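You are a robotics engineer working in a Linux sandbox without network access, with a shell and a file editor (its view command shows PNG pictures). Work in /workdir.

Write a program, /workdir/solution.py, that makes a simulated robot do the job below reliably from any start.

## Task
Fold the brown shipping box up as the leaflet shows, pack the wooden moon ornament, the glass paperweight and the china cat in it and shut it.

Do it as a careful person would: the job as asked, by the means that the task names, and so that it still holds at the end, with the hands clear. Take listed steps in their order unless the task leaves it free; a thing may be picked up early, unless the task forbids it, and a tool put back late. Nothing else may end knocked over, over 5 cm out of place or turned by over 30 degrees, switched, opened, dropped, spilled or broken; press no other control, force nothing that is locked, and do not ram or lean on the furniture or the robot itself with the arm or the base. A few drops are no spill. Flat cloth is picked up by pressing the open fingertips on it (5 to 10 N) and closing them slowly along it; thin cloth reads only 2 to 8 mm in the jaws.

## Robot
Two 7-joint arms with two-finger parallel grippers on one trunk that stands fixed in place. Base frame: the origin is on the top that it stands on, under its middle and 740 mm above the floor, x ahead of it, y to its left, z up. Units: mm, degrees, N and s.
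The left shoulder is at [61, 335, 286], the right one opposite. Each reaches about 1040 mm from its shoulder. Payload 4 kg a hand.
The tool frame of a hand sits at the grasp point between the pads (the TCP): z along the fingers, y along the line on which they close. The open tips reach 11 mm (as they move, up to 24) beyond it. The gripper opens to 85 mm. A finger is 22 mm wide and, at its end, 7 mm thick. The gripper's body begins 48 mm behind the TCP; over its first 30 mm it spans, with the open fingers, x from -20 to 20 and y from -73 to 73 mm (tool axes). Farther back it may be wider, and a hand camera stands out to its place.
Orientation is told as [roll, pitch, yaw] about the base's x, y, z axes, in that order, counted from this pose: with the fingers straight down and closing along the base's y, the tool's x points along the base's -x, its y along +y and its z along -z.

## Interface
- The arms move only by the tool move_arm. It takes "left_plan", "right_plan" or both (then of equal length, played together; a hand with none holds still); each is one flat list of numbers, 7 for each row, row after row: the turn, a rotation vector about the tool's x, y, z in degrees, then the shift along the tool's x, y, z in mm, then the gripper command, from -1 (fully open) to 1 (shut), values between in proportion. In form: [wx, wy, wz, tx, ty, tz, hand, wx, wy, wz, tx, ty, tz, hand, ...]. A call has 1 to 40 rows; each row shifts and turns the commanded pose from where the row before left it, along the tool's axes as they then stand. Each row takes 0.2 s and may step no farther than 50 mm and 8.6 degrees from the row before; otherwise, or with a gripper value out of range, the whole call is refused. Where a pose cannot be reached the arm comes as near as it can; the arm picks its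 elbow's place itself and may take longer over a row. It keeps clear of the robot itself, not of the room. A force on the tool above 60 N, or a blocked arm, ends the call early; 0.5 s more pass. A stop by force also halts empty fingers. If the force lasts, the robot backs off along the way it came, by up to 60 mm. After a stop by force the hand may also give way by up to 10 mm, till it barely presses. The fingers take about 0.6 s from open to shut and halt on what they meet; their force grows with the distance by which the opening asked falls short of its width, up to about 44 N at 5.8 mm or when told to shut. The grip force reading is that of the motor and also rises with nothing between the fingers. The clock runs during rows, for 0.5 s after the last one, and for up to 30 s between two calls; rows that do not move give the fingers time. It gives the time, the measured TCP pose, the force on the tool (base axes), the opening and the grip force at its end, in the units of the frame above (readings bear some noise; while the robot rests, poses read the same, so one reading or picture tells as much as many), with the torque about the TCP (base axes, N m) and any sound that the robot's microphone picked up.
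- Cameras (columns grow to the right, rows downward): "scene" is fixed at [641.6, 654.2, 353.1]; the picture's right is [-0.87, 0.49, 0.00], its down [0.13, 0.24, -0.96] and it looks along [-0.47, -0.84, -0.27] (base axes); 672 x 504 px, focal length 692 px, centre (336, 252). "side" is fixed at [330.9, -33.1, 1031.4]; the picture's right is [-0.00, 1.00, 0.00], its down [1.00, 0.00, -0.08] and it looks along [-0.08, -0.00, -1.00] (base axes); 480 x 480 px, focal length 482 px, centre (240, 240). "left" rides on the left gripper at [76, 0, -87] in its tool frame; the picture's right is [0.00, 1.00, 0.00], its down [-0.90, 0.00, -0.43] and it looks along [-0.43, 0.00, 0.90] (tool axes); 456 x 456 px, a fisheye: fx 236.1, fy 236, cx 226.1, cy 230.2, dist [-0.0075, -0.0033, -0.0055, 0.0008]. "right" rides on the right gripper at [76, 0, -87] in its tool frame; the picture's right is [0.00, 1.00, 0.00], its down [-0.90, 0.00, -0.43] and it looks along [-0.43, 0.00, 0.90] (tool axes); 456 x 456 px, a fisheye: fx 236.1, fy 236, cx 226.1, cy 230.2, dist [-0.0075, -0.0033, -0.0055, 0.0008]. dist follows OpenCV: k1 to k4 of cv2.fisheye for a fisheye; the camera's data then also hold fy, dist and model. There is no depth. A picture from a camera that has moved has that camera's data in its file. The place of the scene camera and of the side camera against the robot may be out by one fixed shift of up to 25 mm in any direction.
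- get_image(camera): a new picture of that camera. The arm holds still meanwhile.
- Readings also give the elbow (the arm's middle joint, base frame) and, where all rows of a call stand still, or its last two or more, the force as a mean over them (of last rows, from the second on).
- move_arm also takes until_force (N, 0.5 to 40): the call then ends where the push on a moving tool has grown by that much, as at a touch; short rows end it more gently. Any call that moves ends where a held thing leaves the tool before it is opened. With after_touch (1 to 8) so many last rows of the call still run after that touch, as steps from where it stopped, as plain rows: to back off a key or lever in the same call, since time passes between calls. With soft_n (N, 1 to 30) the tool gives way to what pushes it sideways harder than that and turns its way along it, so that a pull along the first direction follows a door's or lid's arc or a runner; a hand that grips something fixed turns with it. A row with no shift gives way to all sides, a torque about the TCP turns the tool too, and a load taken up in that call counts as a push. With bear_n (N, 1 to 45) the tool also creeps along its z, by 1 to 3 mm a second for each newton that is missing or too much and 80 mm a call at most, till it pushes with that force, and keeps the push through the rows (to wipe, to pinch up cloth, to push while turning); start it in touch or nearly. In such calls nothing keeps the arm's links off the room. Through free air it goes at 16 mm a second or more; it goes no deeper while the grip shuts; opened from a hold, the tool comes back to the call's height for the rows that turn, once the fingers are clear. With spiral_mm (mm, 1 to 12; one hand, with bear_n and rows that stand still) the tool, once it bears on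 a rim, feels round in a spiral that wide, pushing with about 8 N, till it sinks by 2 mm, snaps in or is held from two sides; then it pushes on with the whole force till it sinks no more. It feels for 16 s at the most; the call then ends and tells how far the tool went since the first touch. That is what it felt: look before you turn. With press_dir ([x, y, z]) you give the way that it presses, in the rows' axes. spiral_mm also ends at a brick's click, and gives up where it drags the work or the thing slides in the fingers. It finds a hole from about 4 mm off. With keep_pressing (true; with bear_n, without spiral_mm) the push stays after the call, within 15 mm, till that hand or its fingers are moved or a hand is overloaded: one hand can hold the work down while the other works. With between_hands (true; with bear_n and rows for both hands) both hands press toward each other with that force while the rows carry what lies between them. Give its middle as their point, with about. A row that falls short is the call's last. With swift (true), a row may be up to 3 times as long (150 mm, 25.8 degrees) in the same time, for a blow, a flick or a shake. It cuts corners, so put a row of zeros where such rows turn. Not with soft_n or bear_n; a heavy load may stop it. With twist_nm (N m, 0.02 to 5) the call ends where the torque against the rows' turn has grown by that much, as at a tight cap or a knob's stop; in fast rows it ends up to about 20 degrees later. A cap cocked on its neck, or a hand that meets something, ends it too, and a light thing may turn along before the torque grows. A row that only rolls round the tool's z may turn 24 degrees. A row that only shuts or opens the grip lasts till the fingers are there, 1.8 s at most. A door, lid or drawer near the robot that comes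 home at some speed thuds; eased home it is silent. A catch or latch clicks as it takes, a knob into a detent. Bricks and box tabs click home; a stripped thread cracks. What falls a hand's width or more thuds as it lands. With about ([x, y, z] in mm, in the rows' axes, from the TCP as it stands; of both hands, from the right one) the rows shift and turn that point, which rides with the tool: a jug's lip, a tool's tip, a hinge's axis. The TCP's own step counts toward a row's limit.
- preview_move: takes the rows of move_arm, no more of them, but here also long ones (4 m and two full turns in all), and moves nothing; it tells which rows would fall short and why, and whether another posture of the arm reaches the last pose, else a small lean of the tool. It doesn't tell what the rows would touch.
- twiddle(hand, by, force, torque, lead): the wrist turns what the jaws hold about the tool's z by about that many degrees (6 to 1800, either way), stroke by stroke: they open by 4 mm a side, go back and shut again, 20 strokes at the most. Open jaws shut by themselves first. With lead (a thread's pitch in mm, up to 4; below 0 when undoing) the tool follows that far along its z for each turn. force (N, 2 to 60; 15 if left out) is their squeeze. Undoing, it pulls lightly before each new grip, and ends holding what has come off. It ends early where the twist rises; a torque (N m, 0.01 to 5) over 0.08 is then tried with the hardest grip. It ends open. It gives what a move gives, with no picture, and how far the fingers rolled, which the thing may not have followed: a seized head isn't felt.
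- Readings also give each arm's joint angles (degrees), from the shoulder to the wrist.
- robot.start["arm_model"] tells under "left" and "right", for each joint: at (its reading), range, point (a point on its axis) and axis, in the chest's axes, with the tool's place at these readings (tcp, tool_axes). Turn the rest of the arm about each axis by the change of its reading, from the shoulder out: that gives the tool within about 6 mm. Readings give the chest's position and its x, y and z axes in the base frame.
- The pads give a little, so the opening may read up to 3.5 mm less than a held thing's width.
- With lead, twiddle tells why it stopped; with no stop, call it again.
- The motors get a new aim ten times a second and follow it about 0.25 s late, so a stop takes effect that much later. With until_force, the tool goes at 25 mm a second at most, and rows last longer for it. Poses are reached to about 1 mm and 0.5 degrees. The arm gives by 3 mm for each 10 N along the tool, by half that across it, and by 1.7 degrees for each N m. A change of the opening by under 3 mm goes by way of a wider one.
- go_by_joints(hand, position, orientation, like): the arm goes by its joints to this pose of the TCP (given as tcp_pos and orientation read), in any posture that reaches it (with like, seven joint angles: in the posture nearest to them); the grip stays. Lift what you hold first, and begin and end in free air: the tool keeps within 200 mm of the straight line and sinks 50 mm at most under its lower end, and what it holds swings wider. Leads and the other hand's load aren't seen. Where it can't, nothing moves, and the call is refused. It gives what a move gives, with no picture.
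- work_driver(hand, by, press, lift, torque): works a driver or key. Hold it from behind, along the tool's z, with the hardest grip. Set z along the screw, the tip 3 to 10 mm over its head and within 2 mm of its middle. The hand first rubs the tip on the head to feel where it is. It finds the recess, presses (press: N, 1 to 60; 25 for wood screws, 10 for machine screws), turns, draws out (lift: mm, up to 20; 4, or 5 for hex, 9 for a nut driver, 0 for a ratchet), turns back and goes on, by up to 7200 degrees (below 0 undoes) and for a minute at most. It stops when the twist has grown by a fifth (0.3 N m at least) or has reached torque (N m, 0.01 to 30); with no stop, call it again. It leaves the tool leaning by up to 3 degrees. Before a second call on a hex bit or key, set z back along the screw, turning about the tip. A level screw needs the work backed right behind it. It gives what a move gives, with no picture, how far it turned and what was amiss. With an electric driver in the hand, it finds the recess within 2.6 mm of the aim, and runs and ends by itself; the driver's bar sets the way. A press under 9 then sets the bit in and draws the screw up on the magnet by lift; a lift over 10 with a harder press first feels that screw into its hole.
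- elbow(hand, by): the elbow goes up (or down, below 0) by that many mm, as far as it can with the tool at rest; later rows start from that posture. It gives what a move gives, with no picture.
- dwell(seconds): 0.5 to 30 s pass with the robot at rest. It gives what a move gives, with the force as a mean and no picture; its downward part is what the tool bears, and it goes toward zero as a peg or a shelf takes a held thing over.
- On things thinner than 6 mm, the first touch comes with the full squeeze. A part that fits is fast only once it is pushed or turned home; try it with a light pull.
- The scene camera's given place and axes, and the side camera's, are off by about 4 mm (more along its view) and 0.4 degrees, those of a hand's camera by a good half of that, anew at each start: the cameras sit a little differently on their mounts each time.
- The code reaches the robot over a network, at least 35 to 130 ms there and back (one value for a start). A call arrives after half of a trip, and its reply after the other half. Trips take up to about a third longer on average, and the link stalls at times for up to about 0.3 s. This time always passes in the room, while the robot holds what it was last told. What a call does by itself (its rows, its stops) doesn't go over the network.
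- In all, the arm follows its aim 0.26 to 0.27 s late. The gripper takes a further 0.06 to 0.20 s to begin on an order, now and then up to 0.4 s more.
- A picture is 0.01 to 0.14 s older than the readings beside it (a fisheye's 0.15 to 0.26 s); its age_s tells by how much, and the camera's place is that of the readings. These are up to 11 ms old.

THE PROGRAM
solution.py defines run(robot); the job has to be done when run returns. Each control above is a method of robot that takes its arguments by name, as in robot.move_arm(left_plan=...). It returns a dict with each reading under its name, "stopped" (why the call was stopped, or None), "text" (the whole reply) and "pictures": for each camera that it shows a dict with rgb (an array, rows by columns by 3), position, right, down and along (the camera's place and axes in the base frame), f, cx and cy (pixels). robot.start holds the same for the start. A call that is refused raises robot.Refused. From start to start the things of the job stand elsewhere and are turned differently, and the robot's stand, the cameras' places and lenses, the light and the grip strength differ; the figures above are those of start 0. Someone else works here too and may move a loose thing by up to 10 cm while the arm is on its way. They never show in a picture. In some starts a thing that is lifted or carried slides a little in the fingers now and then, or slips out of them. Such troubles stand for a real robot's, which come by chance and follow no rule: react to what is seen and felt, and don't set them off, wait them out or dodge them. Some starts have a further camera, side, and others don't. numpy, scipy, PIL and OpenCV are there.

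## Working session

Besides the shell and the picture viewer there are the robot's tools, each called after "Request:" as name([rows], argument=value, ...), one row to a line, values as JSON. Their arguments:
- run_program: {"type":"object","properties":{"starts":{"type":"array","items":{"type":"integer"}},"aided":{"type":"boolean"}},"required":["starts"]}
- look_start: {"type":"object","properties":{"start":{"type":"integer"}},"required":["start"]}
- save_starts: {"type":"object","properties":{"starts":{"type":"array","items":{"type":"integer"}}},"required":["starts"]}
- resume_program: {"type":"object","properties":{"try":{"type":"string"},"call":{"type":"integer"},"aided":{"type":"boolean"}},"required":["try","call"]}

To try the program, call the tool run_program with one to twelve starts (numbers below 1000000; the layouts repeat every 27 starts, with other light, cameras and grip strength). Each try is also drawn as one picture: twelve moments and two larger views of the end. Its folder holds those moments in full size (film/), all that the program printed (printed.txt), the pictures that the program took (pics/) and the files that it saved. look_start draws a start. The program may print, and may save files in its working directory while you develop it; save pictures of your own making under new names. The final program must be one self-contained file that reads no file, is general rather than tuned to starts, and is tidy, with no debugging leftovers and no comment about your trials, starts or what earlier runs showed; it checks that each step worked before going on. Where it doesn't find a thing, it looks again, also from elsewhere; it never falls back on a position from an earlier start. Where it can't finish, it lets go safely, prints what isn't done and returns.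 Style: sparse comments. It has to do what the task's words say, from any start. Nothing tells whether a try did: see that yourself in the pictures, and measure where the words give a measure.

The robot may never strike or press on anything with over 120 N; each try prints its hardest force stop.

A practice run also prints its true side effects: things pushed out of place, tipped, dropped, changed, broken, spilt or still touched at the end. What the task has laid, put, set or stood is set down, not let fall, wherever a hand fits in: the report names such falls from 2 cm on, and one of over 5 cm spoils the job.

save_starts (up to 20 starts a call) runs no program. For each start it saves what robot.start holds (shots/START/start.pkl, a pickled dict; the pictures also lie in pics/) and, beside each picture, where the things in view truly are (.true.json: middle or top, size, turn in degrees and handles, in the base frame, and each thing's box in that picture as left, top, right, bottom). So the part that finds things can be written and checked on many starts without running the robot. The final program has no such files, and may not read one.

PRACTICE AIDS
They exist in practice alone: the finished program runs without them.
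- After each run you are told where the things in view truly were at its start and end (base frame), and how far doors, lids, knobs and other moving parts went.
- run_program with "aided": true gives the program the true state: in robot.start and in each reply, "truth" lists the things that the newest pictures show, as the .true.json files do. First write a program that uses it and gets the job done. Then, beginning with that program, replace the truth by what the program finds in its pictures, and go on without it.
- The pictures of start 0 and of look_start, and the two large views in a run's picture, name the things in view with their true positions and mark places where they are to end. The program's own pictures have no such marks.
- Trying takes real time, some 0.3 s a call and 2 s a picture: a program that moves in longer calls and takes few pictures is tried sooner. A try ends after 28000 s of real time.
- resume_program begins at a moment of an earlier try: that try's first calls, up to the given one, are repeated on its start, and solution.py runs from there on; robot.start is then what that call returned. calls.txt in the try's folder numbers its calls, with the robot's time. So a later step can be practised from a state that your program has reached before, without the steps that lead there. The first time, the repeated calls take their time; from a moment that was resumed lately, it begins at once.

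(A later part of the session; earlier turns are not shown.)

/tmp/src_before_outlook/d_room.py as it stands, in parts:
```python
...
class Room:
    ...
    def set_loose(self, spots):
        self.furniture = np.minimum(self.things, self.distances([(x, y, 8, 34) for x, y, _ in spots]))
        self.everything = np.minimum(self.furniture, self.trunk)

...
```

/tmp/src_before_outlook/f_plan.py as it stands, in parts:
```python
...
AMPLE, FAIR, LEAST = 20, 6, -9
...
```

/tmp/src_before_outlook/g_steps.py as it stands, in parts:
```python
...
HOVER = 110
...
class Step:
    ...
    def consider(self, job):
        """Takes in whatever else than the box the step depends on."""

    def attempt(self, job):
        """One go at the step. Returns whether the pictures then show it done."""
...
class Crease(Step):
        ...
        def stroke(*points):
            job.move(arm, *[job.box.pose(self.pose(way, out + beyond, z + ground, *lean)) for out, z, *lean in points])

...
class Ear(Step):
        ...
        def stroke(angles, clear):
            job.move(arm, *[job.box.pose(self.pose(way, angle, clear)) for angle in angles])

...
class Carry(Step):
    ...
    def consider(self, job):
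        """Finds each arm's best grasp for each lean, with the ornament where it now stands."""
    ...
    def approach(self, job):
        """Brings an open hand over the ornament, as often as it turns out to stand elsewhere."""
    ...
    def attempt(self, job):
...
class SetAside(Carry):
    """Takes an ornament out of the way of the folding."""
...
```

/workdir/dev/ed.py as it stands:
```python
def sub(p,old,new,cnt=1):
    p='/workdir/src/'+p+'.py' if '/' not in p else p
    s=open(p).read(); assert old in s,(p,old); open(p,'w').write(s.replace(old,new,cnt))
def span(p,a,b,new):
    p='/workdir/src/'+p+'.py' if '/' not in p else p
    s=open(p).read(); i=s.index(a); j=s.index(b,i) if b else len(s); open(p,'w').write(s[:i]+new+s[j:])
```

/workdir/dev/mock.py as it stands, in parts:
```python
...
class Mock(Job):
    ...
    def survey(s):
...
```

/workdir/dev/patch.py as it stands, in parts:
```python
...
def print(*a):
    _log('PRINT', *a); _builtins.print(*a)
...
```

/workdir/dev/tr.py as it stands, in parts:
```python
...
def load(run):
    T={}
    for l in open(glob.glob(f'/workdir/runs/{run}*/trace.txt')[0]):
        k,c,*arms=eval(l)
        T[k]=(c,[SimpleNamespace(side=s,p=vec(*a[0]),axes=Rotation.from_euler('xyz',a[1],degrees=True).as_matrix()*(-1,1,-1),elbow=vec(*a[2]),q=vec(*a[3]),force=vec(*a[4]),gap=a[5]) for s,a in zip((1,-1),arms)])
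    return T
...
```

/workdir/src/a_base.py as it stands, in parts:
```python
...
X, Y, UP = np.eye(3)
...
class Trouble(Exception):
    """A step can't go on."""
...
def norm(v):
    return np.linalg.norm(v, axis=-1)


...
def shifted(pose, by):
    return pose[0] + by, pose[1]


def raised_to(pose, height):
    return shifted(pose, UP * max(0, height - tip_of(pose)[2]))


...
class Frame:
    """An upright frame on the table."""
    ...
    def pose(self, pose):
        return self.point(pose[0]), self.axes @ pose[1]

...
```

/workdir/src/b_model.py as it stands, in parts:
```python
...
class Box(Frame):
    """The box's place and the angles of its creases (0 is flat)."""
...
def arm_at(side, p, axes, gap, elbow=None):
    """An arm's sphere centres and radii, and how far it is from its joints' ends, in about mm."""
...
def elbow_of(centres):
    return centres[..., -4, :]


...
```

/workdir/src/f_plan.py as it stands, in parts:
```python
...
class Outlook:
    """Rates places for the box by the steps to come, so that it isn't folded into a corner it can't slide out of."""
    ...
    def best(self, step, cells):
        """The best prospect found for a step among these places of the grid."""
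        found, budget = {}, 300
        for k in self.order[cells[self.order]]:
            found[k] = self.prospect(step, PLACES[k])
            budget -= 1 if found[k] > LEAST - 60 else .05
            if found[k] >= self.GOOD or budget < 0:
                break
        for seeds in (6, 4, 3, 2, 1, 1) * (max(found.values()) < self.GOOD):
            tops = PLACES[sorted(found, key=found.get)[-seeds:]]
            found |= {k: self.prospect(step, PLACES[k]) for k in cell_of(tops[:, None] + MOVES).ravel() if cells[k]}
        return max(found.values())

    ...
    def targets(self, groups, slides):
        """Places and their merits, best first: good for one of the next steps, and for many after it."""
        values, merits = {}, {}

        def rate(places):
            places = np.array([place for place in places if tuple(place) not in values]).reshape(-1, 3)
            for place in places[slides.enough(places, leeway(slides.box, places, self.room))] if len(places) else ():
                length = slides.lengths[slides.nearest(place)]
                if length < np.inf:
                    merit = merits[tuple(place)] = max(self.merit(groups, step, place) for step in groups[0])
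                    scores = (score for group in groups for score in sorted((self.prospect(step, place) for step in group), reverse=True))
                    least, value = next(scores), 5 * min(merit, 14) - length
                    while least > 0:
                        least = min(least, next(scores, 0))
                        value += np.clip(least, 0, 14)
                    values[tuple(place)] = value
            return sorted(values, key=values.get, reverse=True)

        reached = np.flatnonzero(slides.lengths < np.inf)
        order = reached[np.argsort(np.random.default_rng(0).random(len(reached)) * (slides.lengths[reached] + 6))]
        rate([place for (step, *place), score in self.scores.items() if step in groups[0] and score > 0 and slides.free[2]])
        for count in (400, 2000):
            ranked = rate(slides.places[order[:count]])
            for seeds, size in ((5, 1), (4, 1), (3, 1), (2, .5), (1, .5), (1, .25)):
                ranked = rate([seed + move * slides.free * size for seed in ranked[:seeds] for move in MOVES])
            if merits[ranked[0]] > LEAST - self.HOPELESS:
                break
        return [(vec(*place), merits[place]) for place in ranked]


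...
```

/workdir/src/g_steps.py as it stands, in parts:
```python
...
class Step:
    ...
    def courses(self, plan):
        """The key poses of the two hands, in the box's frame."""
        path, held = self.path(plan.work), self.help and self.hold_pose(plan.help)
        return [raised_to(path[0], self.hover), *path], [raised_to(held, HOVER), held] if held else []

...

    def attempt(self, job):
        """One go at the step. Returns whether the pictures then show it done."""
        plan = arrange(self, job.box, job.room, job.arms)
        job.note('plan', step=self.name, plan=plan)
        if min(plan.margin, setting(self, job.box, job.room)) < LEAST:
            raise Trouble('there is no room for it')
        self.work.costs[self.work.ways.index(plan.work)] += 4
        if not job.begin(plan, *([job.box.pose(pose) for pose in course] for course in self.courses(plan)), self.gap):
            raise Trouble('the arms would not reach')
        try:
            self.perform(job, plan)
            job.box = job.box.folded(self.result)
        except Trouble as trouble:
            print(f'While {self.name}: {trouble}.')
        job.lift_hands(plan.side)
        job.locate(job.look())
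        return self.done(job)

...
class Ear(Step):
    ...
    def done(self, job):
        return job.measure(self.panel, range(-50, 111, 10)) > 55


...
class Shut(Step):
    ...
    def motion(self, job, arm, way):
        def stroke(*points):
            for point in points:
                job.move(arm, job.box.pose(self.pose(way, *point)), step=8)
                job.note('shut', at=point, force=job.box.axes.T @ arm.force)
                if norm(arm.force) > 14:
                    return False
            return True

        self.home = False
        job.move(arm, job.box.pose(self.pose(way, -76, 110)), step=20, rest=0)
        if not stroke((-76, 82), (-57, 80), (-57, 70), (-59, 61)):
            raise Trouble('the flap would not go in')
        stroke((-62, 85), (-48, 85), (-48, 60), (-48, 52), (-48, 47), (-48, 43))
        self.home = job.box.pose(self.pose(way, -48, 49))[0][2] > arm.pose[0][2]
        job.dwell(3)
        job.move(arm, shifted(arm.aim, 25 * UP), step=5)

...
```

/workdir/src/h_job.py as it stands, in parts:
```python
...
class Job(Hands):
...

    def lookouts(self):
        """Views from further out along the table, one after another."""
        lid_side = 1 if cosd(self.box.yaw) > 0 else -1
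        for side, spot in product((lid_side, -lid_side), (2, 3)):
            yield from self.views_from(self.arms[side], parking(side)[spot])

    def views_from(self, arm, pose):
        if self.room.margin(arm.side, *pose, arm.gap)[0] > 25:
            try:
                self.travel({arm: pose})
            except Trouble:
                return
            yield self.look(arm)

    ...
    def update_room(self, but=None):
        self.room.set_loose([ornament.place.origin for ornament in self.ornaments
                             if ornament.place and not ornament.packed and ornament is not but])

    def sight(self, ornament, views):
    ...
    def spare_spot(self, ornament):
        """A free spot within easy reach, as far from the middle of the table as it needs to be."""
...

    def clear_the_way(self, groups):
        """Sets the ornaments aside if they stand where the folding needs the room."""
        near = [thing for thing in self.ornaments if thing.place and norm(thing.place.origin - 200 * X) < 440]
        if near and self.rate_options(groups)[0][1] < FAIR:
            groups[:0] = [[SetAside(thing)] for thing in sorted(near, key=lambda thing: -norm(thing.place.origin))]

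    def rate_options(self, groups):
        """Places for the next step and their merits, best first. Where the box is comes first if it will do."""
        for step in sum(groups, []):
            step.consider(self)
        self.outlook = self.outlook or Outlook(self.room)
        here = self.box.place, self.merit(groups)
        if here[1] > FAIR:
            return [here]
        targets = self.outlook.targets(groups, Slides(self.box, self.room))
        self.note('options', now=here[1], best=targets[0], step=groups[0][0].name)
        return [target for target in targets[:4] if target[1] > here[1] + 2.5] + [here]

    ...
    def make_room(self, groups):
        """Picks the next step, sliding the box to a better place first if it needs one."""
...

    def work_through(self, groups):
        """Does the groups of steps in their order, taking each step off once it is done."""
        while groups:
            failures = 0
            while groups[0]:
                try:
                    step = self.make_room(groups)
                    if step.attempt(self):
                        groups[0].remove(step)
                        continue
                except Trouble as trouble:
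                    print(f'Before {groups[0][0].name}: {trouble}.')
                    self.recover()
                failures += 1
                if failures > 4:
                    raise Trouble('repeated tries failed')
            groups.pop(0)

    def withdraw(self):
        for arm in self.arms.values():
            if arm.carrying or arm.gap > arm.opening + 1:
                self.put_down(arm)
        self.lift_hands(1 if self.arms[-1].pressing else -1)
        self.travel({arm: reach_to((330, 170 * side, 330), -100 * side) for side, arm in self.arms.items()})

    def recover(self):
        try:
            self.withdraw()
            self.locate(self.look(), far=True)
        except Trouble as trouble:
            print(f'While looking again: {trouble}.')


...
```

```bash
cd /workdir; cat src/b_model.py src/e_robot.py; sed -n 60,150p src/d_room.py
```

```text
# The box

def both_sides(half):
    return half + [(-x, y) for x, y in reversed(half)]


def cut_pattern():
    """Each panel's parent, a point of its crease, its outward direction and its flat outline."""
    panels = {
        'floor': (None, (0, 0), (0, 1), both_sides([(99, -76.5), (99, 76.5)])),
        'front': ('floor', (0, -76.5), (0, -1), both_sides([(100.5, -121.5), (100.5, -76.5)])),
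        'rim': ('front', (0, -121.5), (0, -1), both_sides([(98, -128.2), (98, -121.5)])),
        'inner': ('rim', (0, -128.2), (0, -1), both_sides([(38, -171), (40, -174), (68, -174), (71, -171), (94, -171), (96, -128.2)])),
        'back': ('floor', (0, 76.5), (0, 1), both_sides([(100.5, 76.5), (100.5, 121.5)])),
        'lid': ('back', (0, 121.5), (0, 1), both_sides([(95.5, 121.5), (95.5, 264.6)])),
        'flap': ('lid', (0, 264.6), (0, 1), both_sides([(91, 264.6), (78.2, 302.7)])),
    }
    for s, tag in ((1, '+'), (-1, '-')):
        for name, parent, crease, outward, outline in (
                ('side', 'floor', (99, 0), (1, 0), [(99, -74.5), (144.5, -74.5), (144.5, 74.5), (99, 74.5)]),
                ('front ear', 'side' + tag, (0, -73.5), (0, -1),
                 [(102, -73.5), (102, -131.3), (132, -131.3), (142.7, -112), (142.7, -73.5)]),
                ('back ear', 'side' + tag, (0, 73.2), (0, 1),
                 [(102, 73.2), (142.6, 73.2), (142.6, 108), (132, 126.5), (102, 126.5)]),
                ('wing', 'lid', (94.6, 0), (1, 0),
                 [(94.6, 127), (108.5, 136), (122.5, 151.5), (131.7, 170), (131.7, 245.3), (94.6, 259.5)])):
            panels[name + tag] = (parent, (s * crease[0], crease[1]), (s * outward[0], outward[1]),
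                                  [(s * x, y) for x, y in outline])
    return panels


def along_outline(outline, spacing):
    """Evenly spread points of an outline at half the card's thickness, and the directions there."""
    points, tangents = [], []
    corners = [vec(x, y, 1.5) for x, y in outline]
    for a, b in zip(corners, corners[1:] + corners[:1]):
        count = max(1, round(norm(b - a) / spacing))
        points += [a + (b - a) * (k + .5) / count for k in range(count)]
        tangents += [unit(b - a)] * count
    return np.array(points), np.array(tangents)


def closed_outline(outline, spacing):
    corners = [vec(x, y, 1.5) for x, y in outline]
    return np.vstack([np.linspace(a, b, int(norm(b - a) / spacing) + 1, endpoint=False)
                      for a, b in zip(corners, corners[1:] + corners[:1])])


PANELS = cut_pattern()
EDGES = {name: along_outline(panel[3], 7) for name, panel in PANELS.items()}
OUTLINES = {name: closed_outline(panel[3], 16) for name, panel in PANELS.items()}


class Box(Frame):
    """The box's place and the angles of its creases (0 is flat)."""

    def __init__(self, x, y, yaw, angles=None):
        super().__init__(x, y, yaw)
        self.angles = dict.fromkeys(PANELS, 0.) | (angles or {})

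    def folded(self, angles):
        return Box(*self.place, self.angles | angles)

    def moved(self, place):
        return Box(*place, self.angles)

    def panels(self):
        """For each panel, the turn and shift that take it from the flat blank to where it is."""
        placed = {None: (self.axes, self.origin)}
        for name, (parent, crease, outward, _) in PANELS.items():
            axes, origin = placed[parent]
            fold, pivot = turn(np.cross(vec(*outward, 0), UP), self.angles[name]), vec(*crease, 1.5)
            placed[name] = axes @ fold, origin + axes @ (pivot - fold @ pivot)
        del placed[None]
        return placed

    def outlines(self):
        return {name: OUTLINES[name] @ axes.T + origin for name, (axes, origin) in self.panels().items()}

    def cloud(self):
        """Points on the edges and faces of all panels."""
        points = []
        for outline in self.outlines().values():
            middle = outline.mean(0)
            points += [outline, (2 * outline[::2] + middle) / 3, (outline[::4] + 2 * middle) / 3]
        return np.vstack(points)

    def raised(self):
        points = self.cloud()
        return points[points[:, 2] > 8]


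# The robot, as spheres

UPPER_ARM, FOREARM, WRIST = 420.8, 314.4, 309.5
SHOULDERS = {1: vec(60, 330, 286), -1: vec(60, -330, 286)}
ARM_RADII = vec(48, 48, 50, 54, 52, 52, 52)


def hand_spheres(gap):
    """Rows of x, y, z and radius in the tool frame, up to the wrist."""
    k = gap / WIDE
    finger = [(0, gap / 2 + 3 * k, 14 - 13 * k, 11), (0, 3 + 47 * k, -4 - 14 * k, 13),
              (0, 14 + 36 * k, -30 - 10 * k, 21), (0, 36 + 14 * k, -63, 23), (55, 25, -160, 26)]
    middle = [(0, 0, -74, 30), (0, 0, -110, 43), (0, 0, -150, 46), (80, 0, -90, 26),
              (0, 0, -200, 48), (0, 0, -255, 50), (0, 0, -WRIST, 54)]
    return np.array(finger + [(x, -y, z, r) for x, y, z, r in finger] + middle)


def hand_at(p, axes, gap):
    spheres = hand_spheres(gap)
    return p[..., None, :] + spheres[:, :3] @ np.swapaxes(axes, -1, -2), spheres[:, 3]


def arm_at(side, p, axes, gap, elbow=None):
    """An arm's sphere centres and radii, and how far it is from its joints' ends, in about mm."""
    shoulder, along = SHOULDERS[side], axes[..., 2]
    wrist = p - WRIST * along
    span, out = norm(wrist - shoulder), unit(wrist - shoulder)
    across = unit(np.cross(UP, out))
    if elbow is None:
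        c = np.clip((UPPER_ARM ** 2 + span ** 2 - FOREARM ** 2) / (2 * UPPER_ARM * span), -1, 1)[..., None]
        elbow = shoulder + UPPER_ARM * (c * out + np.sqrt(1 - c * c) * np.cross(out, across))
    forearm = unit(wrist - elbow)
    bend_axis = np.cross(forearm, along)
    bend_axis = unit(bend_axis * np.sign(dot(bend_axis, across) + 1e-9)[..., None])
    roll = np.degrees(np.arccos(np.clip(-dot(bend_axis, axes[..., 1]), -1, 1)))
    bend = np.degrees(np.arccos(np.clip(dot(forearm, along), -1, 1)))
    slack = np.min([span - 244, 715 - span, 158 - roll, 2 * (115 - bend), 8 + bend * .7], axis=0)
    links = [wrist + (elbow - wrist) * k for k in (.25, .5, .75, 1)]
    links += [elbow + (shoulder - elbow) * k for k in (.22, .45, .7)]
    centres, radii = hand_at(p, axes, gap)
    return np.concatenate([centres, np.stack(links, -2)], -2), np.r_[radii, ARM_RADII], slack


def elbow_of(centres):
    return centres[..., -4, :]


def trunk_spheres():
    spheres = [(0, 0, z, 47) for z in (0, 25, 55)] + [(x, 0, 106, 28) for x in range(-90, 51, 20)]
    spheres += [(-.12 * (z - 100), 0, z, 30) for z in range(130, 720, 30)]
    for x, y, _ in SHOULDERS.values():
        spheres += [(x, y, z, 49 if z < 220 else 66) for z in range(0, 301, 25)]
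    return np.array(spheres, float)


TRUNK = trunk_spheres()


def apart(a, a_radii, b, b_radii=0):
    """The least gap between two sets of spheres."""
    squares = dot(a, a)[..., :, None] + dot(b, b)[..., None, :] - 2 * a @ np.swapaxes(b, -1, -2)
    gaps = np.sqrt(np.maximum(squares, 0)) - a_radii[:, None] - b_radii
    return gaps.min((-1, -2), initial=999)




def arms_apart(a, a_radii, b, b_radii):
    """The gap between two arms, less the berth that the robot gives their links."""
    return apart(a, a_radii + 9 * (a_radii > 47), b, b_radii + 9 * (b_radii > 47))
# Moving and feeling

def shortfalls(reply):
    """The rows that a reply says fall short, and by how much (a degree counts as 2 mm)."""
    found = re.findall(r'row (\d+):.*?short by ([\d.]+) mm and ([\d.]+) degrees', reply['text'])
    return [(int(row), max(float(mm), 2 * float(degrees))) for row, mm, degrees in found]


class Arm:
    """One arm's readings, and the pose and opening that it was last told."""

    def __init__(self, name, side, reply):
        self.name, self.side, self.camera = name, side, Camera()
        self.read(reply)
        self.aim, self.opening = self.pose, min(self.gap, WIDE)
        self.pressing = self.carrying = False

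    def read(self, reply):
        def reading(key):
            return np.array(reply[f'{self.name}_{key}'], float)

        axes = Rotation.from_euler('xyz', reading('orientation'), degrees=True).as_matrix() * (-1, 1, -1)
        self.pose, self.elbow, self.gap = (reading('tcp_pos'), axes), reading('elbow'), float(reading('finger_gap'))
        self.force = reading('mean force' if f'{self.name}_mean force' in reply else 'contact_force')

    @property
    def lag(self):
        return self.pose[0] - self.aim[0]

    def spheres(self):
        return arm_at(self.side, *self.pose, self.gap, self.elbow)[:2]

    def rows(self, path):
        rows = []
        for (p, axes), (q, turned) in zip([self.aim] + path, path):
            rows += [*twist(axes, turned), *(axes.T @ (q - p)), 1 - 2 * self.opening / WIDE]
        return [float(value) for value in rows]


class Hands:
    """The robot's controls, in terms of poses in the base frame."""

    def __init__(self, robot):
        self.robot, self.clicks = robot, 0
        self.arms = {1: Arm('left', 1, robot.start), -1: Arm('right', -1, robot.start)}

    def call(self, control, **arguments):
        try:
            reply = getattr(self.robot, control)(**arguments)
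        except self.robot.Refused as refusal:
            raise Trouble(f'a call was refused ({refusal})') from refusal
        if 'left_tcp_pos' in reply:
            for arm in self.arms.values():
                arm.read(reply)
        self.clicks += sum(line.count('click') for line in reply['text'].split('\n') if line.startswith('heard'))
        return reply

    def play(self, paths, rest=2, **options):
        """Plays the arms' paths together. Returns whether a touch that was asked for ended them."""
        count = max(map(len, paths.values())) + rest
        paths = {arm: path + path[-1:] * (count - len(path)) for arm, path in paths.items()}
        reply = self.call('move_arm', **{arm.name + '_plan': arm.rows(path[:40]) for arm, path in paths.items()}, **options)
        stop, short = reply['stopped'], shortfalls(reply)
        for arm, path in paths.items():
            arm.aim = arm.pose if stop or short else path[:40][-1]
        if stop and 'changed by as much' in stop:
            return True
        if stop and ('held thing left' not in stop or any(arm.carrying for arm in paths)):
            raise Trouble(stop)
        if any(miss > 12 for _, miss in short):
            raise Trouble('a pose was out of reach')
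        done = int(re.search(r'row (\d+)', stop)[1]) if stop else min((row for row, _ in short), default=40)
        return done < count and self.play({arm: between(arm.aim, path[done:]) for arm, path in paths.items()}, 0, **options)

    def move(self, arm, *poses, step=45, spin=8, **options):
        return self.play({arm: between(arm.aim, poses, step, spin)}, **options)

    def dwell(self, seconds):
        self.call('dwell', seconds=seconds)

    def grip(self, arm, opening):
        arm.opening = opening
        self.play({arm: [arm.aim]}, rest=3)

    def touch(self, arm, pose, above=9, below=7, force=3):
        """Lowers the hand onto what is expected at pose. Returns how far above that it touched."""
        self.move(arm, shifted(pose, (above + 14) * UP), shifted(pose, above * UP), step=30, rest=1)
        if not self.move(arm, shifted(pose, -below * UP), step=3, until_force=force):
            raise Trouble('the hand felt nothing where it should have')
        return arm.pose[0][2] - pose[0][2]

    def press(self, arm, force, path=None):
        """Bears down, along a path if one is given, and keeps the push."""
        arm.pressing = True
        self.play({arm: path or [arm.aim] * 2}, bear_n=force, keep_pressing=True,
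                  press_dir=[float(value) for value in -arm.aim[1][2]])

    def lift(self, arm, height):
        if arm.pressing:
            self.move(arm, shifted(arm.aim, 40 * UP), step=20)
            arm.aim, arm.pressing = arm.pose, False
        if tip_of(arm.aim)[2] < height - 1:
            self.move(arm, raised_to(arm.aim, height), step=35)

    def reaches(self, paths):
        """Whether the robot's own check lets the arms follow these paths."""
        count = max(map(len, paths.values()))
        picks = np.linspace(0, count - 1, min(count, 40)).round().astype(int)
        plans = {arm.name + '_plan': arm.rows([path[min(k, len(path) - 1)] for k in picks]) for arm, path in paths.items()}
        return all(miss < 8 for _, miss in shortfalls(self.call('preview_move', **plans)))

    def raise_elbow(self, arm):
        top = elbow_of(arm_at(arm.side, *arm.pose, 0)[0])
        if norm(top - arm.elbow) > 60 and top[2] - arm.elbow[2] > 6:
            self.call('elbow', hand=arm.name, by=min(200, top[2] - arm.elbow[2] + 10))
            arm.aim = arm.pose

    def look(self, *arms):
        views = []
        for arm in arms or self.arms.values():
            picture = self.call('get_image', camera=arm.name)['pictures'][arm.name]
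            own, other = (np.column_stack(self.arms[side].spheres()) for side in (arm.side, -arm.side))
            views.append(View(picture, arm.camera, np.vstack([TRUNK, other, own[[0, 5, -3, -2, -1]]])))
        return views
        state = max((state + vec(x, y, 0) * size for x, y in product((0, -1, 1), repeat=2)), key=overlap)
        turns = range(0, ornament.turns, 10) if size > 2 else (0, -2 * size, 2 * size)
        state = max((state + vec(0, 0, angle) for angle in turns), key=overlap)
    return overlap(state)[1], Frame(*state)


# The room

def open_ground(view, box):
    """Where a picture shows the table or the flat blank, in patches too large to be gaps in print."""
    blank = cv2.dilate(view.silhouette(box), disc(6))
    patches = ndimage.label(cv2.morphologyEx(view.bare_table().astype(np.uint8) | blank, cv2.MORPH_OPEN, disc(4)))[0]
    return (patches > 0) & (np.bincount(patches.ravel())[patches] > 2500)


class Room:
    """Where the table ends, and how far any point is from the things on it and from the robot's trunk.

    Until it is mapped, all the room counts as filled to the height of the tallest things.
    """
    CELL, TALLEST, REACH = 10, 270, 500

    def __init__(self):
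        self.ground = table_grid(self.CELL, 0)
        self.axes = np.ix_(self.ground[:, 0, 0], self.ground[0, :, 1], np.arange(0., 700, self.CELL))
        self.trunk = self.distances(TRUNK)
        self.things = np.broadcast_to(self.axes[2] - self.TALLEST, self.trunk.shape)
        self.rear = self.front = 0
        self.set_loose([])

    def distances(self, spheres):
        field = np.full([axis.size for axis in self.axes], 999, np.float32)
        for *centre, radius in spheres:
            squares = [np.float32(axis - c) ** 2 for axis, c in zip(self.axes, centre)]
            np.minimum(field, np.sqrt(sum(squares)) - np.float32(radius), field)
        return field

    def set_loose(self, spots):
        self.furniture = np.minimum(self.things, self.distances([(x, y, 8, 34) for x, y, _ in spots]))
        self.everything = np.minimum(self.furniture, self.trunk)

    def map(self, views, box, spots):
        """Whatever isn't bare table is a thing, as tall as no picture disproves."""
        masks = [open_ground(view, box) for view in views]
        hits, seen = plan_view(views, masks, self.ground)
        bare = (hits > 0) & (hits >= .4 * seen)
        feet = [(vec(20, 0), 105), (vec(-60, 0), 80)] + [(shoulder, 105) for shoulder in SHOULDERS.values()]
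        for place, radius in [(spot, 60) for spot in spots] + feet:
            bare |= norm(self.ground[..., :2] - place[:2]) < radius
        specks = ndimage.label(~bare)[0]
        bare |= np.bincount(specks.ravel())[specks] < 14
        patches = ndimage.label(cv2.morphologyEx(bare.astype(np.uint8), cv2.MORPH_OPEN, disc(2)))[0]
        bare = patches == np.bincount(patches[patches > 0]).argmax()
        xs, ys, zs = (axis.ravel() for axis in self.axes)
        rears, fronts = (np.where(bare, sign * xs[:, None], 0).max(0)[np.abs(ys) < 380] for sign in (-1, 1))
        self.rear = -np.median(rears)
        self.front = max(np.median(fronts), np.percentile(fronts, 80) - 30) + self.CELL / 2
        wall_ahead = self.front > self.REACH

        inland = (xs < self.front - 35) & ((xs > self.rear + 35) | ~wall_ahead)
        blocked, levels = ~bare & inland[:, None], zs[zs <= self.TALLEST]
        clear, _ = plan_view(views, masks, self.ground[blocked][:, None] + levels[:, None] * UP)
        solid, top = np.full((2, *bare.shape), -1.)
        solid[blocked] = np.where(clear.cumsum(1) <= (clear[:, :1] > 0), levels, 0).max(1)
        top[blocked] = np.where(clear == 0, levels, 0).max(1)
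        heights = np.maximum(solid, ndimage.grey_opening(top, 7))
        heights[:, ~bare.any(0)] = np.inf
        if wall_ahead:
            heights[xs > self.front + self.CELL] = np.inf
        self.things = ndimage.distance_transform_edt(zs > heights[..., None]).astype(np.float32) * self.CELL
        # The elbows pick their own place, so they need more room from the walls.
        self.things -= np.float32(np.interp(zs, (450, 600), (0, 30)))
        self.set_loose(spots)

    def on_table(self, x):
        """How far this is from the table's nearer edge."""
        return np.minimum(self.front - x, x - self.rear)

    def distance(self, points, field=None):
        index = np.moveaxis((points - self.ground[0, 0]) / self.CELL, -1, 0)
        return ndimage.map_coordinates(self.everything if field is None else field, index, order=1, mode='nearest')

    def margin(self, side, p, axes, gap):
        """How much room an arm has at these poses, and its spheres there."""
        centres, radii, slack = arm_at(side, p, axes, gap)
        return np.minimum((self.distance(centres) - radii).min(-1), slack), centres, radii
```

```bash
cd /workdir; cat dev/mock.py; cat dev/mk.sh 2>/dev/null || cat mk.sh; cat dev/patch.py; cat dev/ed.py; cat build.py; cat dev/tr.py; cat dev/why.py; ls runs | tail -20
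```

```text
"""Kinematic dry run of the planner on saved surveys: python3 mock.py 29 35"""
from tv import *
G=use('a_base','b_model','c_sight','d_room','e_robot','f_plan','g_steps','h_job'); globals().update(G)
np.set_printoptions(precision=0,suppress=True,linewidth=200)
import os
def fmt(v):
    if isinstance(v,SimpleNamespace): return '{'+' '.join(f'{k}={fmt(x)}' for k,x in vars(v).items() if k!='cost')+'}'
    if isinstance(v,(float,np.floating)): return f'{v:.0f}'
    if isinstance(v,(tuple,list,np.ndarray)): return '('+','.join(fmt(x) for x in v)+')'
    return str(v)
class Mock(Job):
    def __init__(s,start):
        D,T=sv.load(start); s.start=start
        super().__init__(SimpleNamespace(start=D[-1][2])); s.rows=0; s.worst={}; s.quiet=set(); s.log=[]
    def survey(s):
        f=f'/tmp/sv{s.start}.pkl'
        V,T,cams=survey_views(G,s.start); t=T['brown shipping box']; s.box=Box(*t['centre'][:2],t['yaw']); learn_colours(V,s.box)
        for o in s.ornaments: o.place=Frame(*T[o.name]['centre'][:2],T[o.name]['yaw'])
        if os.environ.get('AWAY'):
            s.room.map(V,s.box,[o.place.origin for o in s.ornaments])
            for o,p in zip(s.ornaments,eval(os.environ['AWAY'])): o.place=Frame(*p,0)
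            s.update_room()
        else: s.room.map(V,s.box,[o.place.origin for o in s.ornaments])
        s.trail=[s.box]; s.spots=[o.place.origin for o in s.ornaments]
    def note(s,tag,**k):
        if tag in ('plan','place','slide','carry','clear'): s.log.append(f'{tag} '+' '.join(fmt(v) for v in k.values()) if tag!='slide' or '-v' in sys.argv else f"slide   {fmt(k['stop'])} m{k['plan'].margin:.0f}")
        if tag in('plan','carry'): s.step=k.get('step',len(s.log)); s.margins=getattr(s,'margins',[])+[round(k['plan'].margin)]
        if tag=='slide': s.trail.append(s.box.moved(k['stop']))
    def play(s,paths,rest=2,**o):
        n=max(map(len,paths.values())); s.rows+=n+rest+3
        for a,p in paths.items():
            for (u,A),(v,B) in zip([a.aim]+p,p): assert norm(v-u)<50 and norm(twist(A,B))<8.6,(norm(v-u),norm(twist(A,B)))
            m,C,r=s.room.margin(a.side,*stacked(p),a.gap); b=s.arms[-a.side]
            if b not in paths: m=np.minimum(m,apart(C,r,*b.spheres()))
            key=getattr(s,'step','-')
            if m.min()<-12 and '-v' in sys.argv: k=m.argmin(); d=s.room.distance(C[k])-r; s.log.append(f'LOW {a.name} {m.min():.0f} at {fmt(tip_of(p[k]))} {k}/{len(p)} room {d.min():.0f}@{d.argmin()} slack {arm_at(a.side,*p[k],0)[2]:.0f} {sys._getframe(1).f_code.co_name} {sys._getframe(2).f_code.co_name}')
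            s.worst[key]=min(s.worst.get(key,99),m.min())
            a.aim=a.pose=p[-1]; a.elbow=arm_at(a.side,*a.pose,0)[0][-3]; a.gap=a.opening if not a.carrying else a.gap
        return False
    def touch(s,a,pose,**k): s.move(a,pose); return 0
    def grip(s,a,g):
        a.opening=g; a.gap=g or (46 if tip_of(a.aim)[2]<15 else 3)
    def dwell(s,t): s.rows+=5*t
    def routes(s,legs,card):
        r=super().routes(legs,card)
        if not r and '-v' in sys.argv: s.log.append('NOROUTE '+' '.join(f'{a.name} {fmt(as_state(a.side,a.aim))}->{fmt(as_state(a.side,p))}' for a,p in legs))
        return r
    def reaches(s,p): return True
    def look(s,*a): return []
    def locate(s,v,far=False): return 0
    def sight(s,o,v): return o.place
def _perform(step,s,plan):
    w,h=s.arms[plan.side],s.arms[-plan.side]
    if isinstance(step,TuckWings): s.play({a:between(a.aim,[s.box.pose(p) for p in step.path(y)]) for a,y in ((w,plan.work),(h,plan.help))}); return
    if step.help: s.move(h,s.box.pose(step.hold_pose(plan.help)))
    s.move(w,*[s.box.pose(p) for p in step.path(plan.work)])
for c in (Crease,Ear,FrontUp,RollOver,LockFront,BackUp,Preclose,TuckWings,Shut): c.perform=_perform; c.done=lambda s,j:True
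if __name__=='__main__':
    verbose='-v' in sys.argv
    for st in [int(a) for a in sys.argv[1:] if a!='-v']:
        t0=time.time(); j=Mock(st); G['Job']=lambda r:j; print('==',st,st%27); run(None)
        if verbose: print('\n'.join(j.log))
        else: print('\n'.join(l for l in j.log if l.startswith(('place','slide','clear'))).replace('\nslide  ',' >')[:1200])
        from plot import plot; cv2.imwrite(f'/tmp/mock{st}.png',plot(G,j.room,j.trail,j.spots,f'{st} L{st%27}'))
        print('margins',j.margins); print('worst',[round(v) for v in j.worst.values()],'rows',j.rows,'cpu',round(time.time()-t0))
# usage: mk.sh starts... ; runs the dry run on two CPUs
cd /workdir/dev; export OMP_NUM_THREADS=1 OPENBLAS_NUM_THREADS=1
echo "$@" | tr ' ' '\n' | xargs -P2 -I{} sh -c 'timeout 500 python3 mock.py {} > /tmp/mock{}.txt 2>&1'
for s in "$@"; do cut -c1-170 /tmp/mock$s.txt | uniq; done


# ---- development only ----
import pickle as _pickle, time as _time, builtins as _builtins, traceback as _tb
_LOG = open('log.txt', 'a')
_TRACE = open('trace.txt', 'a')
_B = 'brown shipping box'
_SHORT = {'right side':'RS','left side':'LS','right front ear':'RFE','left front ear':'LFE','right back ear':'RBE','left back ear':'LBE','front wall':'FW','wall top':'WT','inner wall':'IW','back wall':'BW','lid':'LID','lid flap':'FL','right lid wing':'RW','left lid wing':'LW'}
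_MINE = dict(zip(['side+','side-','front ear+','front ear-','back ear+','back ear-','front','rim','inner','back','lid','flap','wing+','wing-'], _SHORT.values()))
_S = SimpleNamespace(truth={}, calls=0, time=0, looks=0, job=None)
def _take(r):
    t = r.get('truth') or ()
    for x in (t['things'] if isinstance(t, dict) else t): _S.truth[x['name']] = x
def _fmt(v):
    if isinstance(v, Box): return '[%.0f %.0f %.1f' % tuple(v.place) + ''.join(f' {k}={v.angles[n]:.0f}' for n, k in _MINE.items() if abs(v.angles[n]) > .7) + ']'
    if isinstance(v, Frame): return '[%.0f %.0f %.0f]' % (*v.origin[:2], v.yaw)
    if isinstance(v, SimpleNamespace): return '{' + ' '.join(f'{k}={_fmt(x)}' for k, x in vars(v).items() if k != 'cost') + '}'
    if isinstance(v, (float, np.floating)): return f'{v:.2f}' if abs(v) < 1 else f'{v:.1f}' if abs(v) < 60 else f'{v:.0f}'
    if isinstance(v, (tuple, list, np.ndarray)): return '(' + ','.join(f'{x:.0f}' if isinstance(x, (float, np.floating)) else _fmt(x) for x in v) + ')'
    return str(v)
def _log(*a):
    _LOG.write(f'#{_S.calls} {_S.time:.0f}s ' + ' '.join(map(str, a)) + '\n'); _LOG.flush()
def print(*a):
    _log('PRINT', *a); _builtins.print(*a)
def _true():
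    t = _S.truth.get(_B)
    if not t: return ''
    H = {_SHORT[n[19:]]: u['now'] for n, u in _S.truth.items() if n.startswith(_B) and 'now' in u and n[19:] in _SHORT}
    return 'TRUE [%.0f %.0f %.1f' % (*t['centre'][:2], t['yaw']) + (f" tilt={t['tilt']}" if t['tilt'] else '') + ''.join(f' {k}={H[k]:.0f}' for k in _SHORT.values() if abs(H.get(k, 0)) > .7) + ']'
def _note(self, tag, **k):
    extra = ''
    if tag in ('locate', 'tuck', 'roll', 'push', 'rim', 'shut', 'survey', 'upright'): extra = _true()
    if tag == 'sight' and k['name'] in _S.truth: t = _S.truth[k['name']]; extra = f"TRUE {t['centre']} {t['yaw']} {t['tilt']}"
    _log(tag, *[f'{n}={_fmt(v)}' for n, v in k.items()], extra)
Job.note = _note
_call = Hands.call
def _logged_call(self, control, **a):
    r = _call(self, control, **a)
    _S.job = self; _S.calls += control != 'preview_move' or 1; _S.time = r.get('time_s', _S.time)
    _take(r)
    if 'left_tcp_pos' in r and control != 'get_image':
        _TRACE.write(repr([_S.calls, control] + [[r[f'{n}_{k}'] for k in ('tcp_pos', 'orientation', 'elbow', 'joint angles', 'contact_force', 'finger_gap')] for n in ('left', 'right')]) + '\n'); _TRACE.flush()
    if r.get('stopped') and 'changed by as much' not in r['stopped']: _log('STOP', r['stopped'])
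    for l in r['text'].split('\n'):
        if l.startswith('heard') or (re.search('short|reach', l) and not re.search('stopped|every row is in reach', l) and max([m for _, m in shortfalls({'text': l})] or [99]) > 3): _log(control, l[:260])
    return r
Hands.call = _logged_call
_look = Hands.look
def _saved_look(self, *arms):
    views = _look(self, *arms); _S.looks += 1
    pics = [(dict(v.lens, rgb=cv2.imencode('.png', v.lens['rgb'])[1]), [a.name for a in self.arms.values() if a.camera is v.camera][0], v.camera.mount, np.r_[v.camera.table, v.camera.card], np.packbits(v.clear)) for v in views]
    box = self.box and (self.box.place, self.box.angles)
    _pickle.dump(dict(pics=pics, box=box, truth=dict(_S.truth), call=_S.calls, poses={a.name: a.pose for a in self.arms.values()}), open('look%03d.pkl' % _S.calls, 'wb'))
    return views
Hands.look = _saved_look
def _saved_attempt(step, self):
    state = dict(box=(self.box.place, self.box.angles), step=step.name, clicks=self.clicks, cams={s: (a.camera.mount, np.r_[a.camera.table, a.camera.card]) for s, a in self.arms.items()},
                 things=[(o.place and (*o.place.origin[:2], o.place.yaw), o.packed) for o in self.ornaments], arms={s: (a.aim, a.opening, a.pressing) for s, a in self.arms.items()})
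    _pickle.dump(state, open('state%03d.pkl' % _S.calls, 'wb'))
    ok = type(step)._attempt(step, self); _log('DONE' if ok else 'FAILED', step.name, _fmt(self.box), _true()); return ok
for _c in (Step, Carry): _c._attempt, _c.attempt = _c.attempt, _saved_attempt
_survey = Job.survey
def _saved_survey(self):
    _survey(self)
    self.note('survey', box=self.box, front=self.room.front, things=[o.place for o in self.ornaments], true=[_S.truth.get(o.name, {}).get('centre', ()) for o in self.ornaments])
    _pickle.dump(dict(things=np.clip(self.room.things / 2, 0, 255).astype(np.uint8), front=self.room.front, box=self.box.place, ornaments=[o.place and (*o.place.origin[:2], o.place.yaw) for o in self.ornaments]), open('room.pkl', 'wb'))
Job.survey = _saved_survey
_run = run
def run(robot):
    _take(robot.start)
    try: _run(robot)
    except Exception: _log('CRASH', _tb.format_exc()); raise
    _log('END', _true(), 'cpu', round(_time.process_time()))
_all_steps = all_steps
def all_steps(things):
    return _all_steps(things)[:globals().get('GROUPS')]
def sub(p,old,new,cnt=1):
    p='/workdir/src/'+p+'.py' if '/' not in p else p
    s=open(p).read(); assert old in s,(p,old); open(p,'w').write(s.replace(old,new,cnt))
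def span(p,a,b,new):
    p='/workdir/src/'+p+'.py' if '/' not in p else p
    s=open(p).read(); i=s.index(a); j=s.index(b,i) if b else len(s); open(p,'w').write(s[:i]+new+s[j:])
"""python3 build.py [dev] -> solution.py"""
import sys, glob
text = '\n\n'.join(open(f).read().rstrip('\n') + '\n' for f in sorted(glob.glob('/workdir/src/*.py')))
for extra in sys.argv[1:]:
    text += open(f'/workdir/dev/{extra}.py').read()
open('/workdir/solution.py', 'w').write(text)
compile(text, 'solution.py', 'exec')
print(len(text.split('\n')), 'lines')
"""python3 tr.py RUN CALL... : poses, model gaps at these calls"""
from tv import *
import glob
G=use('a_base','b_model'); globals().update(G)
np.set_printoptions(precision=0,suppress=True,linewidth=200)
NAMES=['tip','f1','f2','knuckle','cam']*2+['body','b110','b150','camera','w200','w255','wrist','fore1','fore2','fore3','elbow','up1','up2']
def load(run):
    T={}
    for l in open(glob.glob(f'/workdir/runs/{run}*/trace.txt')[0]):
        k,c,*arms=eval(l)
        T[k]=(c,[SimpleNamespace(side=s,p=vec(*a[0]),axes=Rotation.from_euler('xyz',a[1],degrees=True).as_matrix()*(-1,1,-1),elbow=vec(*a[2]),q=vec(*a[3]),force=vec(*a[4]),gap=a[5]) for s,a in zip((1,-1),arms)])
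    return T
def pairs(arms,real=True,n=3):
    (A,a,_),(B,b,_)=[arm_at(x.side,x.p,x.axes,x.gap,x.elbow if real else None) for x in arms]
    D=norm(A[:,None]-B)-a[:,None]-b
    return ' '.join(f'{NAMES[i]}-{NAMES[j]} {D[i,j]:.0f}' for i,j in zip(*np.unravel_index(np.argsort(D,None)[:n],D.shape)))
if __name__=='__main__':
    T=load(sys.argv[1])
    for k in map(int,sys.argv[2:]):
        if k not in T: continue
        c,arms=T[k]; print(k,c,'real:',pairs(arms),'| top:',pairs(arms,False,1))
        for x in arms: print('   ',x.p,'yaw %.0f'%yaw_and_lean(x.axes)[0],yaw_and_lean(x.axes)[1],'F',x.force,'q',x.q,'elbow off',x.elbow-arm_at(x.side,x.p,x.axes,0)[0][-3])
from mock import *
NAMES=['tip','f1','f2','knuckle','cam']*2+['body','b110','b150','camera','w200','w255','wrist','fore1','fore2','fore3','elbow','up1','up2']
def limits(role,side,box,room):
    p,axes=(box.point(role.p),box.axes@role.axes) if role.with_box else (role.p,role.axes)
    C,r,slack=arm_at(side,p,axes,role.gap); d=room.distance(C)-r; m=np.minimum(d.min(-1),slack).min(1)
    out=[]
    for k in np.argsort(role.costs-np.minimum(m,25))[:2]:
        i,j=np.unravel_index(d[k].argmin(),d[k].shape); w=p[k]-WRIST*axes[k][...,2]; sp=norm(w-SHOULDERS[side])
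        out.append(f'{fmt(role.ways[k])} c{role.costs[k]:.0f} slack {slack[k].min():.0f}@{slack[k].argmin()} span {sp.min():.0f}-{sp.max():.0f} {NAMES[j]}@{i} {d[k].min():.0f}')
    return ' | '.join(out)
def why(step,box,room):
    print(step.name,fmt(box.place) if hasattr(box,'place') else '', 'setting',round(setting(step,box,room)) if hasattr(step,'swept') else '',fmt(arrange(step,box,room)))
    for side in (1,-1):
        print('  W',side,limits(step.work,side,box,room))
        if step.help: print('  H',-side,limits(step.help,-side,box,room))
if __name__=='__main__':
    j=Mock(int(sys.argv[1])); j.survey(); steps=sum(all_steps(j.ornaments),[]); print('front',j.room.front)
    for a in sys.argv[2:]:
        n,*p=a.split(','); why([s for s in steps if n in s.name][0],Box(*map(float,p)),j.room)
057_start48
058_start17
059_start17
060_start17
061_start48
062_start48
063_start48
064_start48
065_start29
065_start43
065_start46
065_start48
066_start29
067_start46
068_start54
068_start56
068_start57
068_start62
068_start70
068_start77
```

```bash
cd /workdir/dev; cat > e.py <<'EOF'
from ed import *
span('h_job', "    def clear_the_way(self, groups):", "    def rate_options(self, groups):", '''    def clear_the_way(self, groups):
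        """Sets the ornaments aside if they stand where the folding needs the room."""
        near = [thing for thing in self.ornaments if thing.place and norm(thing.place.origin - 200 * X) < 440]
        if near and self.rate_options(groups)[0][1] < FAIR:
            for thing in sorted(near, key=lambda thing: -norm(thing.place.origin)):
                self.persist(lambda: SetAside(thing, self.spare_spot(thing)).attempt(self), f'setting the {thing.name} aside', 3)

''')
span('h_job', "    def work_through(self, groups):", "    def withdraw(self):", '''    def persist(self, attempt, name, tries):
        """Repeats an attempt till it has worked, looking again after any trouble."""
        for _ in range(tries):
            try:
                if attempt():
                    return True
            except Trouble as trouble:
                print(f'Before {name}: {trouble}.')
                self.recover()
        return False

    def advance(self, groups):
        """One go at one of the next steps, which is taken off the list if it has worked."""
        step = self.make_room(groups)
        if not step.attempt(self):
            return False
        groups[0].remove(step)
        if not groups[0]:
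            groups.pop(0)
        return True

    def work_through(self, groups):
        self.clear_the_way(groups)
        while groups:
            if not self.persist(lambda: self.advance(groups), groups[0][0].name, 5):
                raise Trouble('repeated tries failed')

''')
sub('h_job', """        self.room.set_loose([ornament.place.origin for ornament in self.ornaments
                             if ornament.place and not ornament.packed and ornament is not but])
""", """        self.room.set_loose([ornament.place.origin for ornament in self.ornaments
                             if ornament.place and not ornament.packed and ornament is not but])
""")
sub('h_job', """        for step in sum(groups, []):
            step.consider(self)
        self.outlook = self.outlook or Outlook(self.room)
""", """        if not self.outlook:
            for step in sum(groups, []):
                step.consider(self)
            self.outlook = Outlook(self.room)
""")
sub('g_steps', """    def attempt(self, job):
        plan, spot = self.approach(job)
""", """    def attempt(self, job):
        job.outlook = None
        plan, spot = self.approach(job)
""")
span('h_job', "    def lookouts(self):", "    def views_from(self", "")
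sub('f_plan', "            if merits[ranked[0]] > LEAST - self.HOPELESS:", "            if ranked and merits[ranked[0]] > LEAST - self.HOPELESS:")
sub('h_job', "best=targets[0]", "best=targets[:1]")
# Shut, Ear
sub('g_steps', "stroke((-76, 82), (-57, 80), (-57, 70), (-59, 61))", "stroke((-76, 82), (-56, 78), (-53, 70), (-53, 61))")
sub('g_steps', "stroke((-62, 85), (-48, 85), (-48, 60), (-48, 52), (-48, 47), (-48, 43))", "stroke((-60, 85), (-45, 85), (-45, 60), (-45, 52), (-45, 47), (-45, 43))")
sub('g_steps', "self.pose(way, -48, 49)", "self.pose(way, -45, 49)")
sub('g_steps', "range(-50, 111, 10)) > 55", "range(-50, 111, 10)) > 66")
sub('g_steps', "[raised_to(held, HOVER), held] if held else []", "[raised_to(held, HOVER), shifted(held, -15 * UP)] if held else []")
D='/workdir/dev/'
sub(D+'mock.py', "arm_at(a.side,*a.pose,0)[0][-3]", "elbow_of(arm_at(a.side,*a.pose,0)[0])")
sub(D+'tr.py', "x.elbow-arm_at(x.side,x.p,x.axes,0)[0][-3]", "x.elbow-elbow_of(arm_at(x.side,x.p,x.axes,0)[0])")
sub(D+'tr.py', "'up2']", "'up2','up3']"); sub(D+'why.py', "'up2']", "'up2','up3']")
sub(D+'mock.py', "('plan','place','slide','carry','clear')", "('plan','options','slide','carry')")
sub(D+'mock.py', "('place','slide','clear')", "('options','slide')")
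sub(D+'mock.py', "        D,T=sv.load(start); s.start=start\n", "        import glob; s.saved=(sorted(glob.glob(f'/workdir/runs/*_start{start}/room.pkl')) or [0])[-1] if start>=54 else 0\n        D,T=sv.load(48 if s.saved else start); s.start=start\n")
sub(D+'mock.py', "        f=f'/tmp/sv{s.start}.pkl'\n", """        if s.saved:
            R=pickle.load(open(s.saved,'rb')); s.box=Box(*R['box']); s.room.things=R['things'].astype(np.float32)*2-R.get('off',0); s.room.front=R['front']; s.room.rear=R.get('rear',-150)
            for o,p in zip(s.ornaments,R['ornaments']): o.place=p and Frame(*p)
            s.update_room(); s.trail=[s.box]; s.spots=[o.place.origin for o in s.ornaments if o.place]; return
""")
sub(D+'patch.py', "dict(things=np.clip(self.room.things / 2, 0, 255).astype(np.uint8), front=self.room.front,", "dict(things=np.clip(self.room.things / 2 + 20, 0, 255).astype(np.uint8), off=40, rear=self.room.rear, front=self.room.front,")
EOF
python3 e.py; cat tv.py; grep -h survey ../runs/068*/log.txt | cut -c1-250; python3 - <<'EOF'
import sys; sys.argv=['x']
from mock import *
for st in (35,50,29):
    j=Mock(st); j.survey(); print(st,j.room.rear,j.room.front)
EOF
```

```text
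import sys; sys.path.insert(0,'/workdir/dev'); sys.path.insert(0,'/workdir')
import time, pickle
from mont import mont
import sv
def use(*names):
    g={}
    for n in names: exec(compile(open(f'/workdir/src/{n}.py').read(),n,'exec'),g)
    return g
def survey_views(G,s):
    import numpy as np
    D,T=sv.load(s); cams={'left':G['Camera'](),'right':G['Camera']()}; V=[]
    for n,c,r in D:
        S=[G['TRUNK']]
        for a,sg in (('left',1),('right',-1)):
            R=G['Rotation'].from_euler('xyz',r[a+'_orientation'],degrees=True).as_matrix()@np.diag([-1.,1,-1])
            C,rad,_=G['arm_at'](sg,np.array(r[a+'_tcp_pos']),R,0,np.array(r[a+'_elbow']))
            Q=np.c_[C,rad]
            S.append(np.r_[Q[[0,5]],Q[-2:]] if a==n else Q)
        V.append(G['View'](c,cams[n],np.vstack(S)))
    return V,T,cams
#19 33s survey box=[255 -300 1.8] front=415 things=([188 262 48],[226 86 4],[320 110 108]) true=((191,262,14),(228,86,16),(321,112,14)) TRUE [255 -298 2.0]
#19 32s survey box=[84 160 350.9] front=265 things=([144 540 150],[-1 538 -4],[75 653 120]) true=((144,540,14),(3,535,16),(76,652,14)) TRUE [85 160 -9.0]
#19 33s survey box=[109 183 180.5] front=595 things=([28 -228 150],[125 -206 0],[162 -316 58]) true=((28,-228,14),(127,-206,16),(162,-316,14)) TRUE [109 180 -179.0]
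#19 33s survey box=[30 166 174.8] front=575 things=([167 -156 4],[22 -190 -2],[241 -131 96]) true=((168,-156,14),(27,-187,16),(242,-130,14)) TRUE [30 165 175.0]
#19 34s survey box=[197 135 154.4] front=575 things=([302 -105 34],[147 -322 0],[189 -211 74]) true=((302,-107,14),(150,-320,16),(188,-210,14)) TRUE [197 134 154.0]
#19 33s survey box=[9 166 187.0] front=555 things=([214 -256 0],[236 -143 -6],[74 -186 10]) true=((216,-253,14),(237,-141,16),(77,-180,14)) TRUE [10 166 -173.0]
35 -130.0 575.0
50 -130.0 545.0
29 -140.0 275.0
```

```bash
cd /workdir/dev; time bash mk.sh 57 62
```

```text
== 57 3
Traceback (most recent call last):
  File "/workdir/dev/mock.py", line 65, in <module>
    t0=time.time(); j=Mock(st); G['Job']=lambda r:j; print('==',st,st%27); run(None)
                                                                           ~~~^^^^^^
  File "h_job", line 344, in run
  File "h_job", line 319, in work_through
  File "h_job", line 264, in clear_the_way
  File "h_job", line 274, in rate_options
  File "h_job", line 282, in merit
  File "h_job", line 282, in <genexpr>
  File "f_plan", line 227, in merit
  File "f_plan", line 218, in lack_after
  File "f_plan", line 208, in lack
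  File "f_plan", line 195, in best
TypeError: can't multiply sequence by non-int of type 'numpy.bool'
== 62 8
Traceback (most recent call last):
  File "/workdir/dev/mock.py", line 65, in <module>
    t0=time.time(); j=Mock(st); G['Job']=lambda r:j; print('==',st,st%27); run(None)
                                                                           ~~~^^^^^^
  File "h_job", line 344, in run
  File "h_job", line 319, in work_through
  File "h_job", line 264, in clear_the_way
  File "h_job", line 274, in rate_options
  File "h_job", line 282, in merit
  File "h_job", line 282, in <genexpr>
  File "f_plan", line 227, in merit
  File "f_plan", line 218, in lack_after
  File "f_plan", line 208, in lack
  File "f_plan", line 195, in best
TypeError: can't multiply sequence by non-int of type 'numpy.bool'
real	0m16.311s
user	0m23.472s
sys	0m2.291s
```

```bash
cd /workdir/dev; cat > e.py <<'EOF'
from ed import *
sub('f_plan', "for seeds in (6, 4, 3, 2, 1, 1) * (max(found.values()) < self.GOOD):\n", "for seeds in 6, 4, 3, 2, 1, 1:\n            if max(found.values()) >= self.GOOD:\n                break\n")
EOF
python3 e.py; time bash mk.sh 57 62
```

```text
real	8m20.063s
user	14m53.730s
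sys	1m21.245s
```

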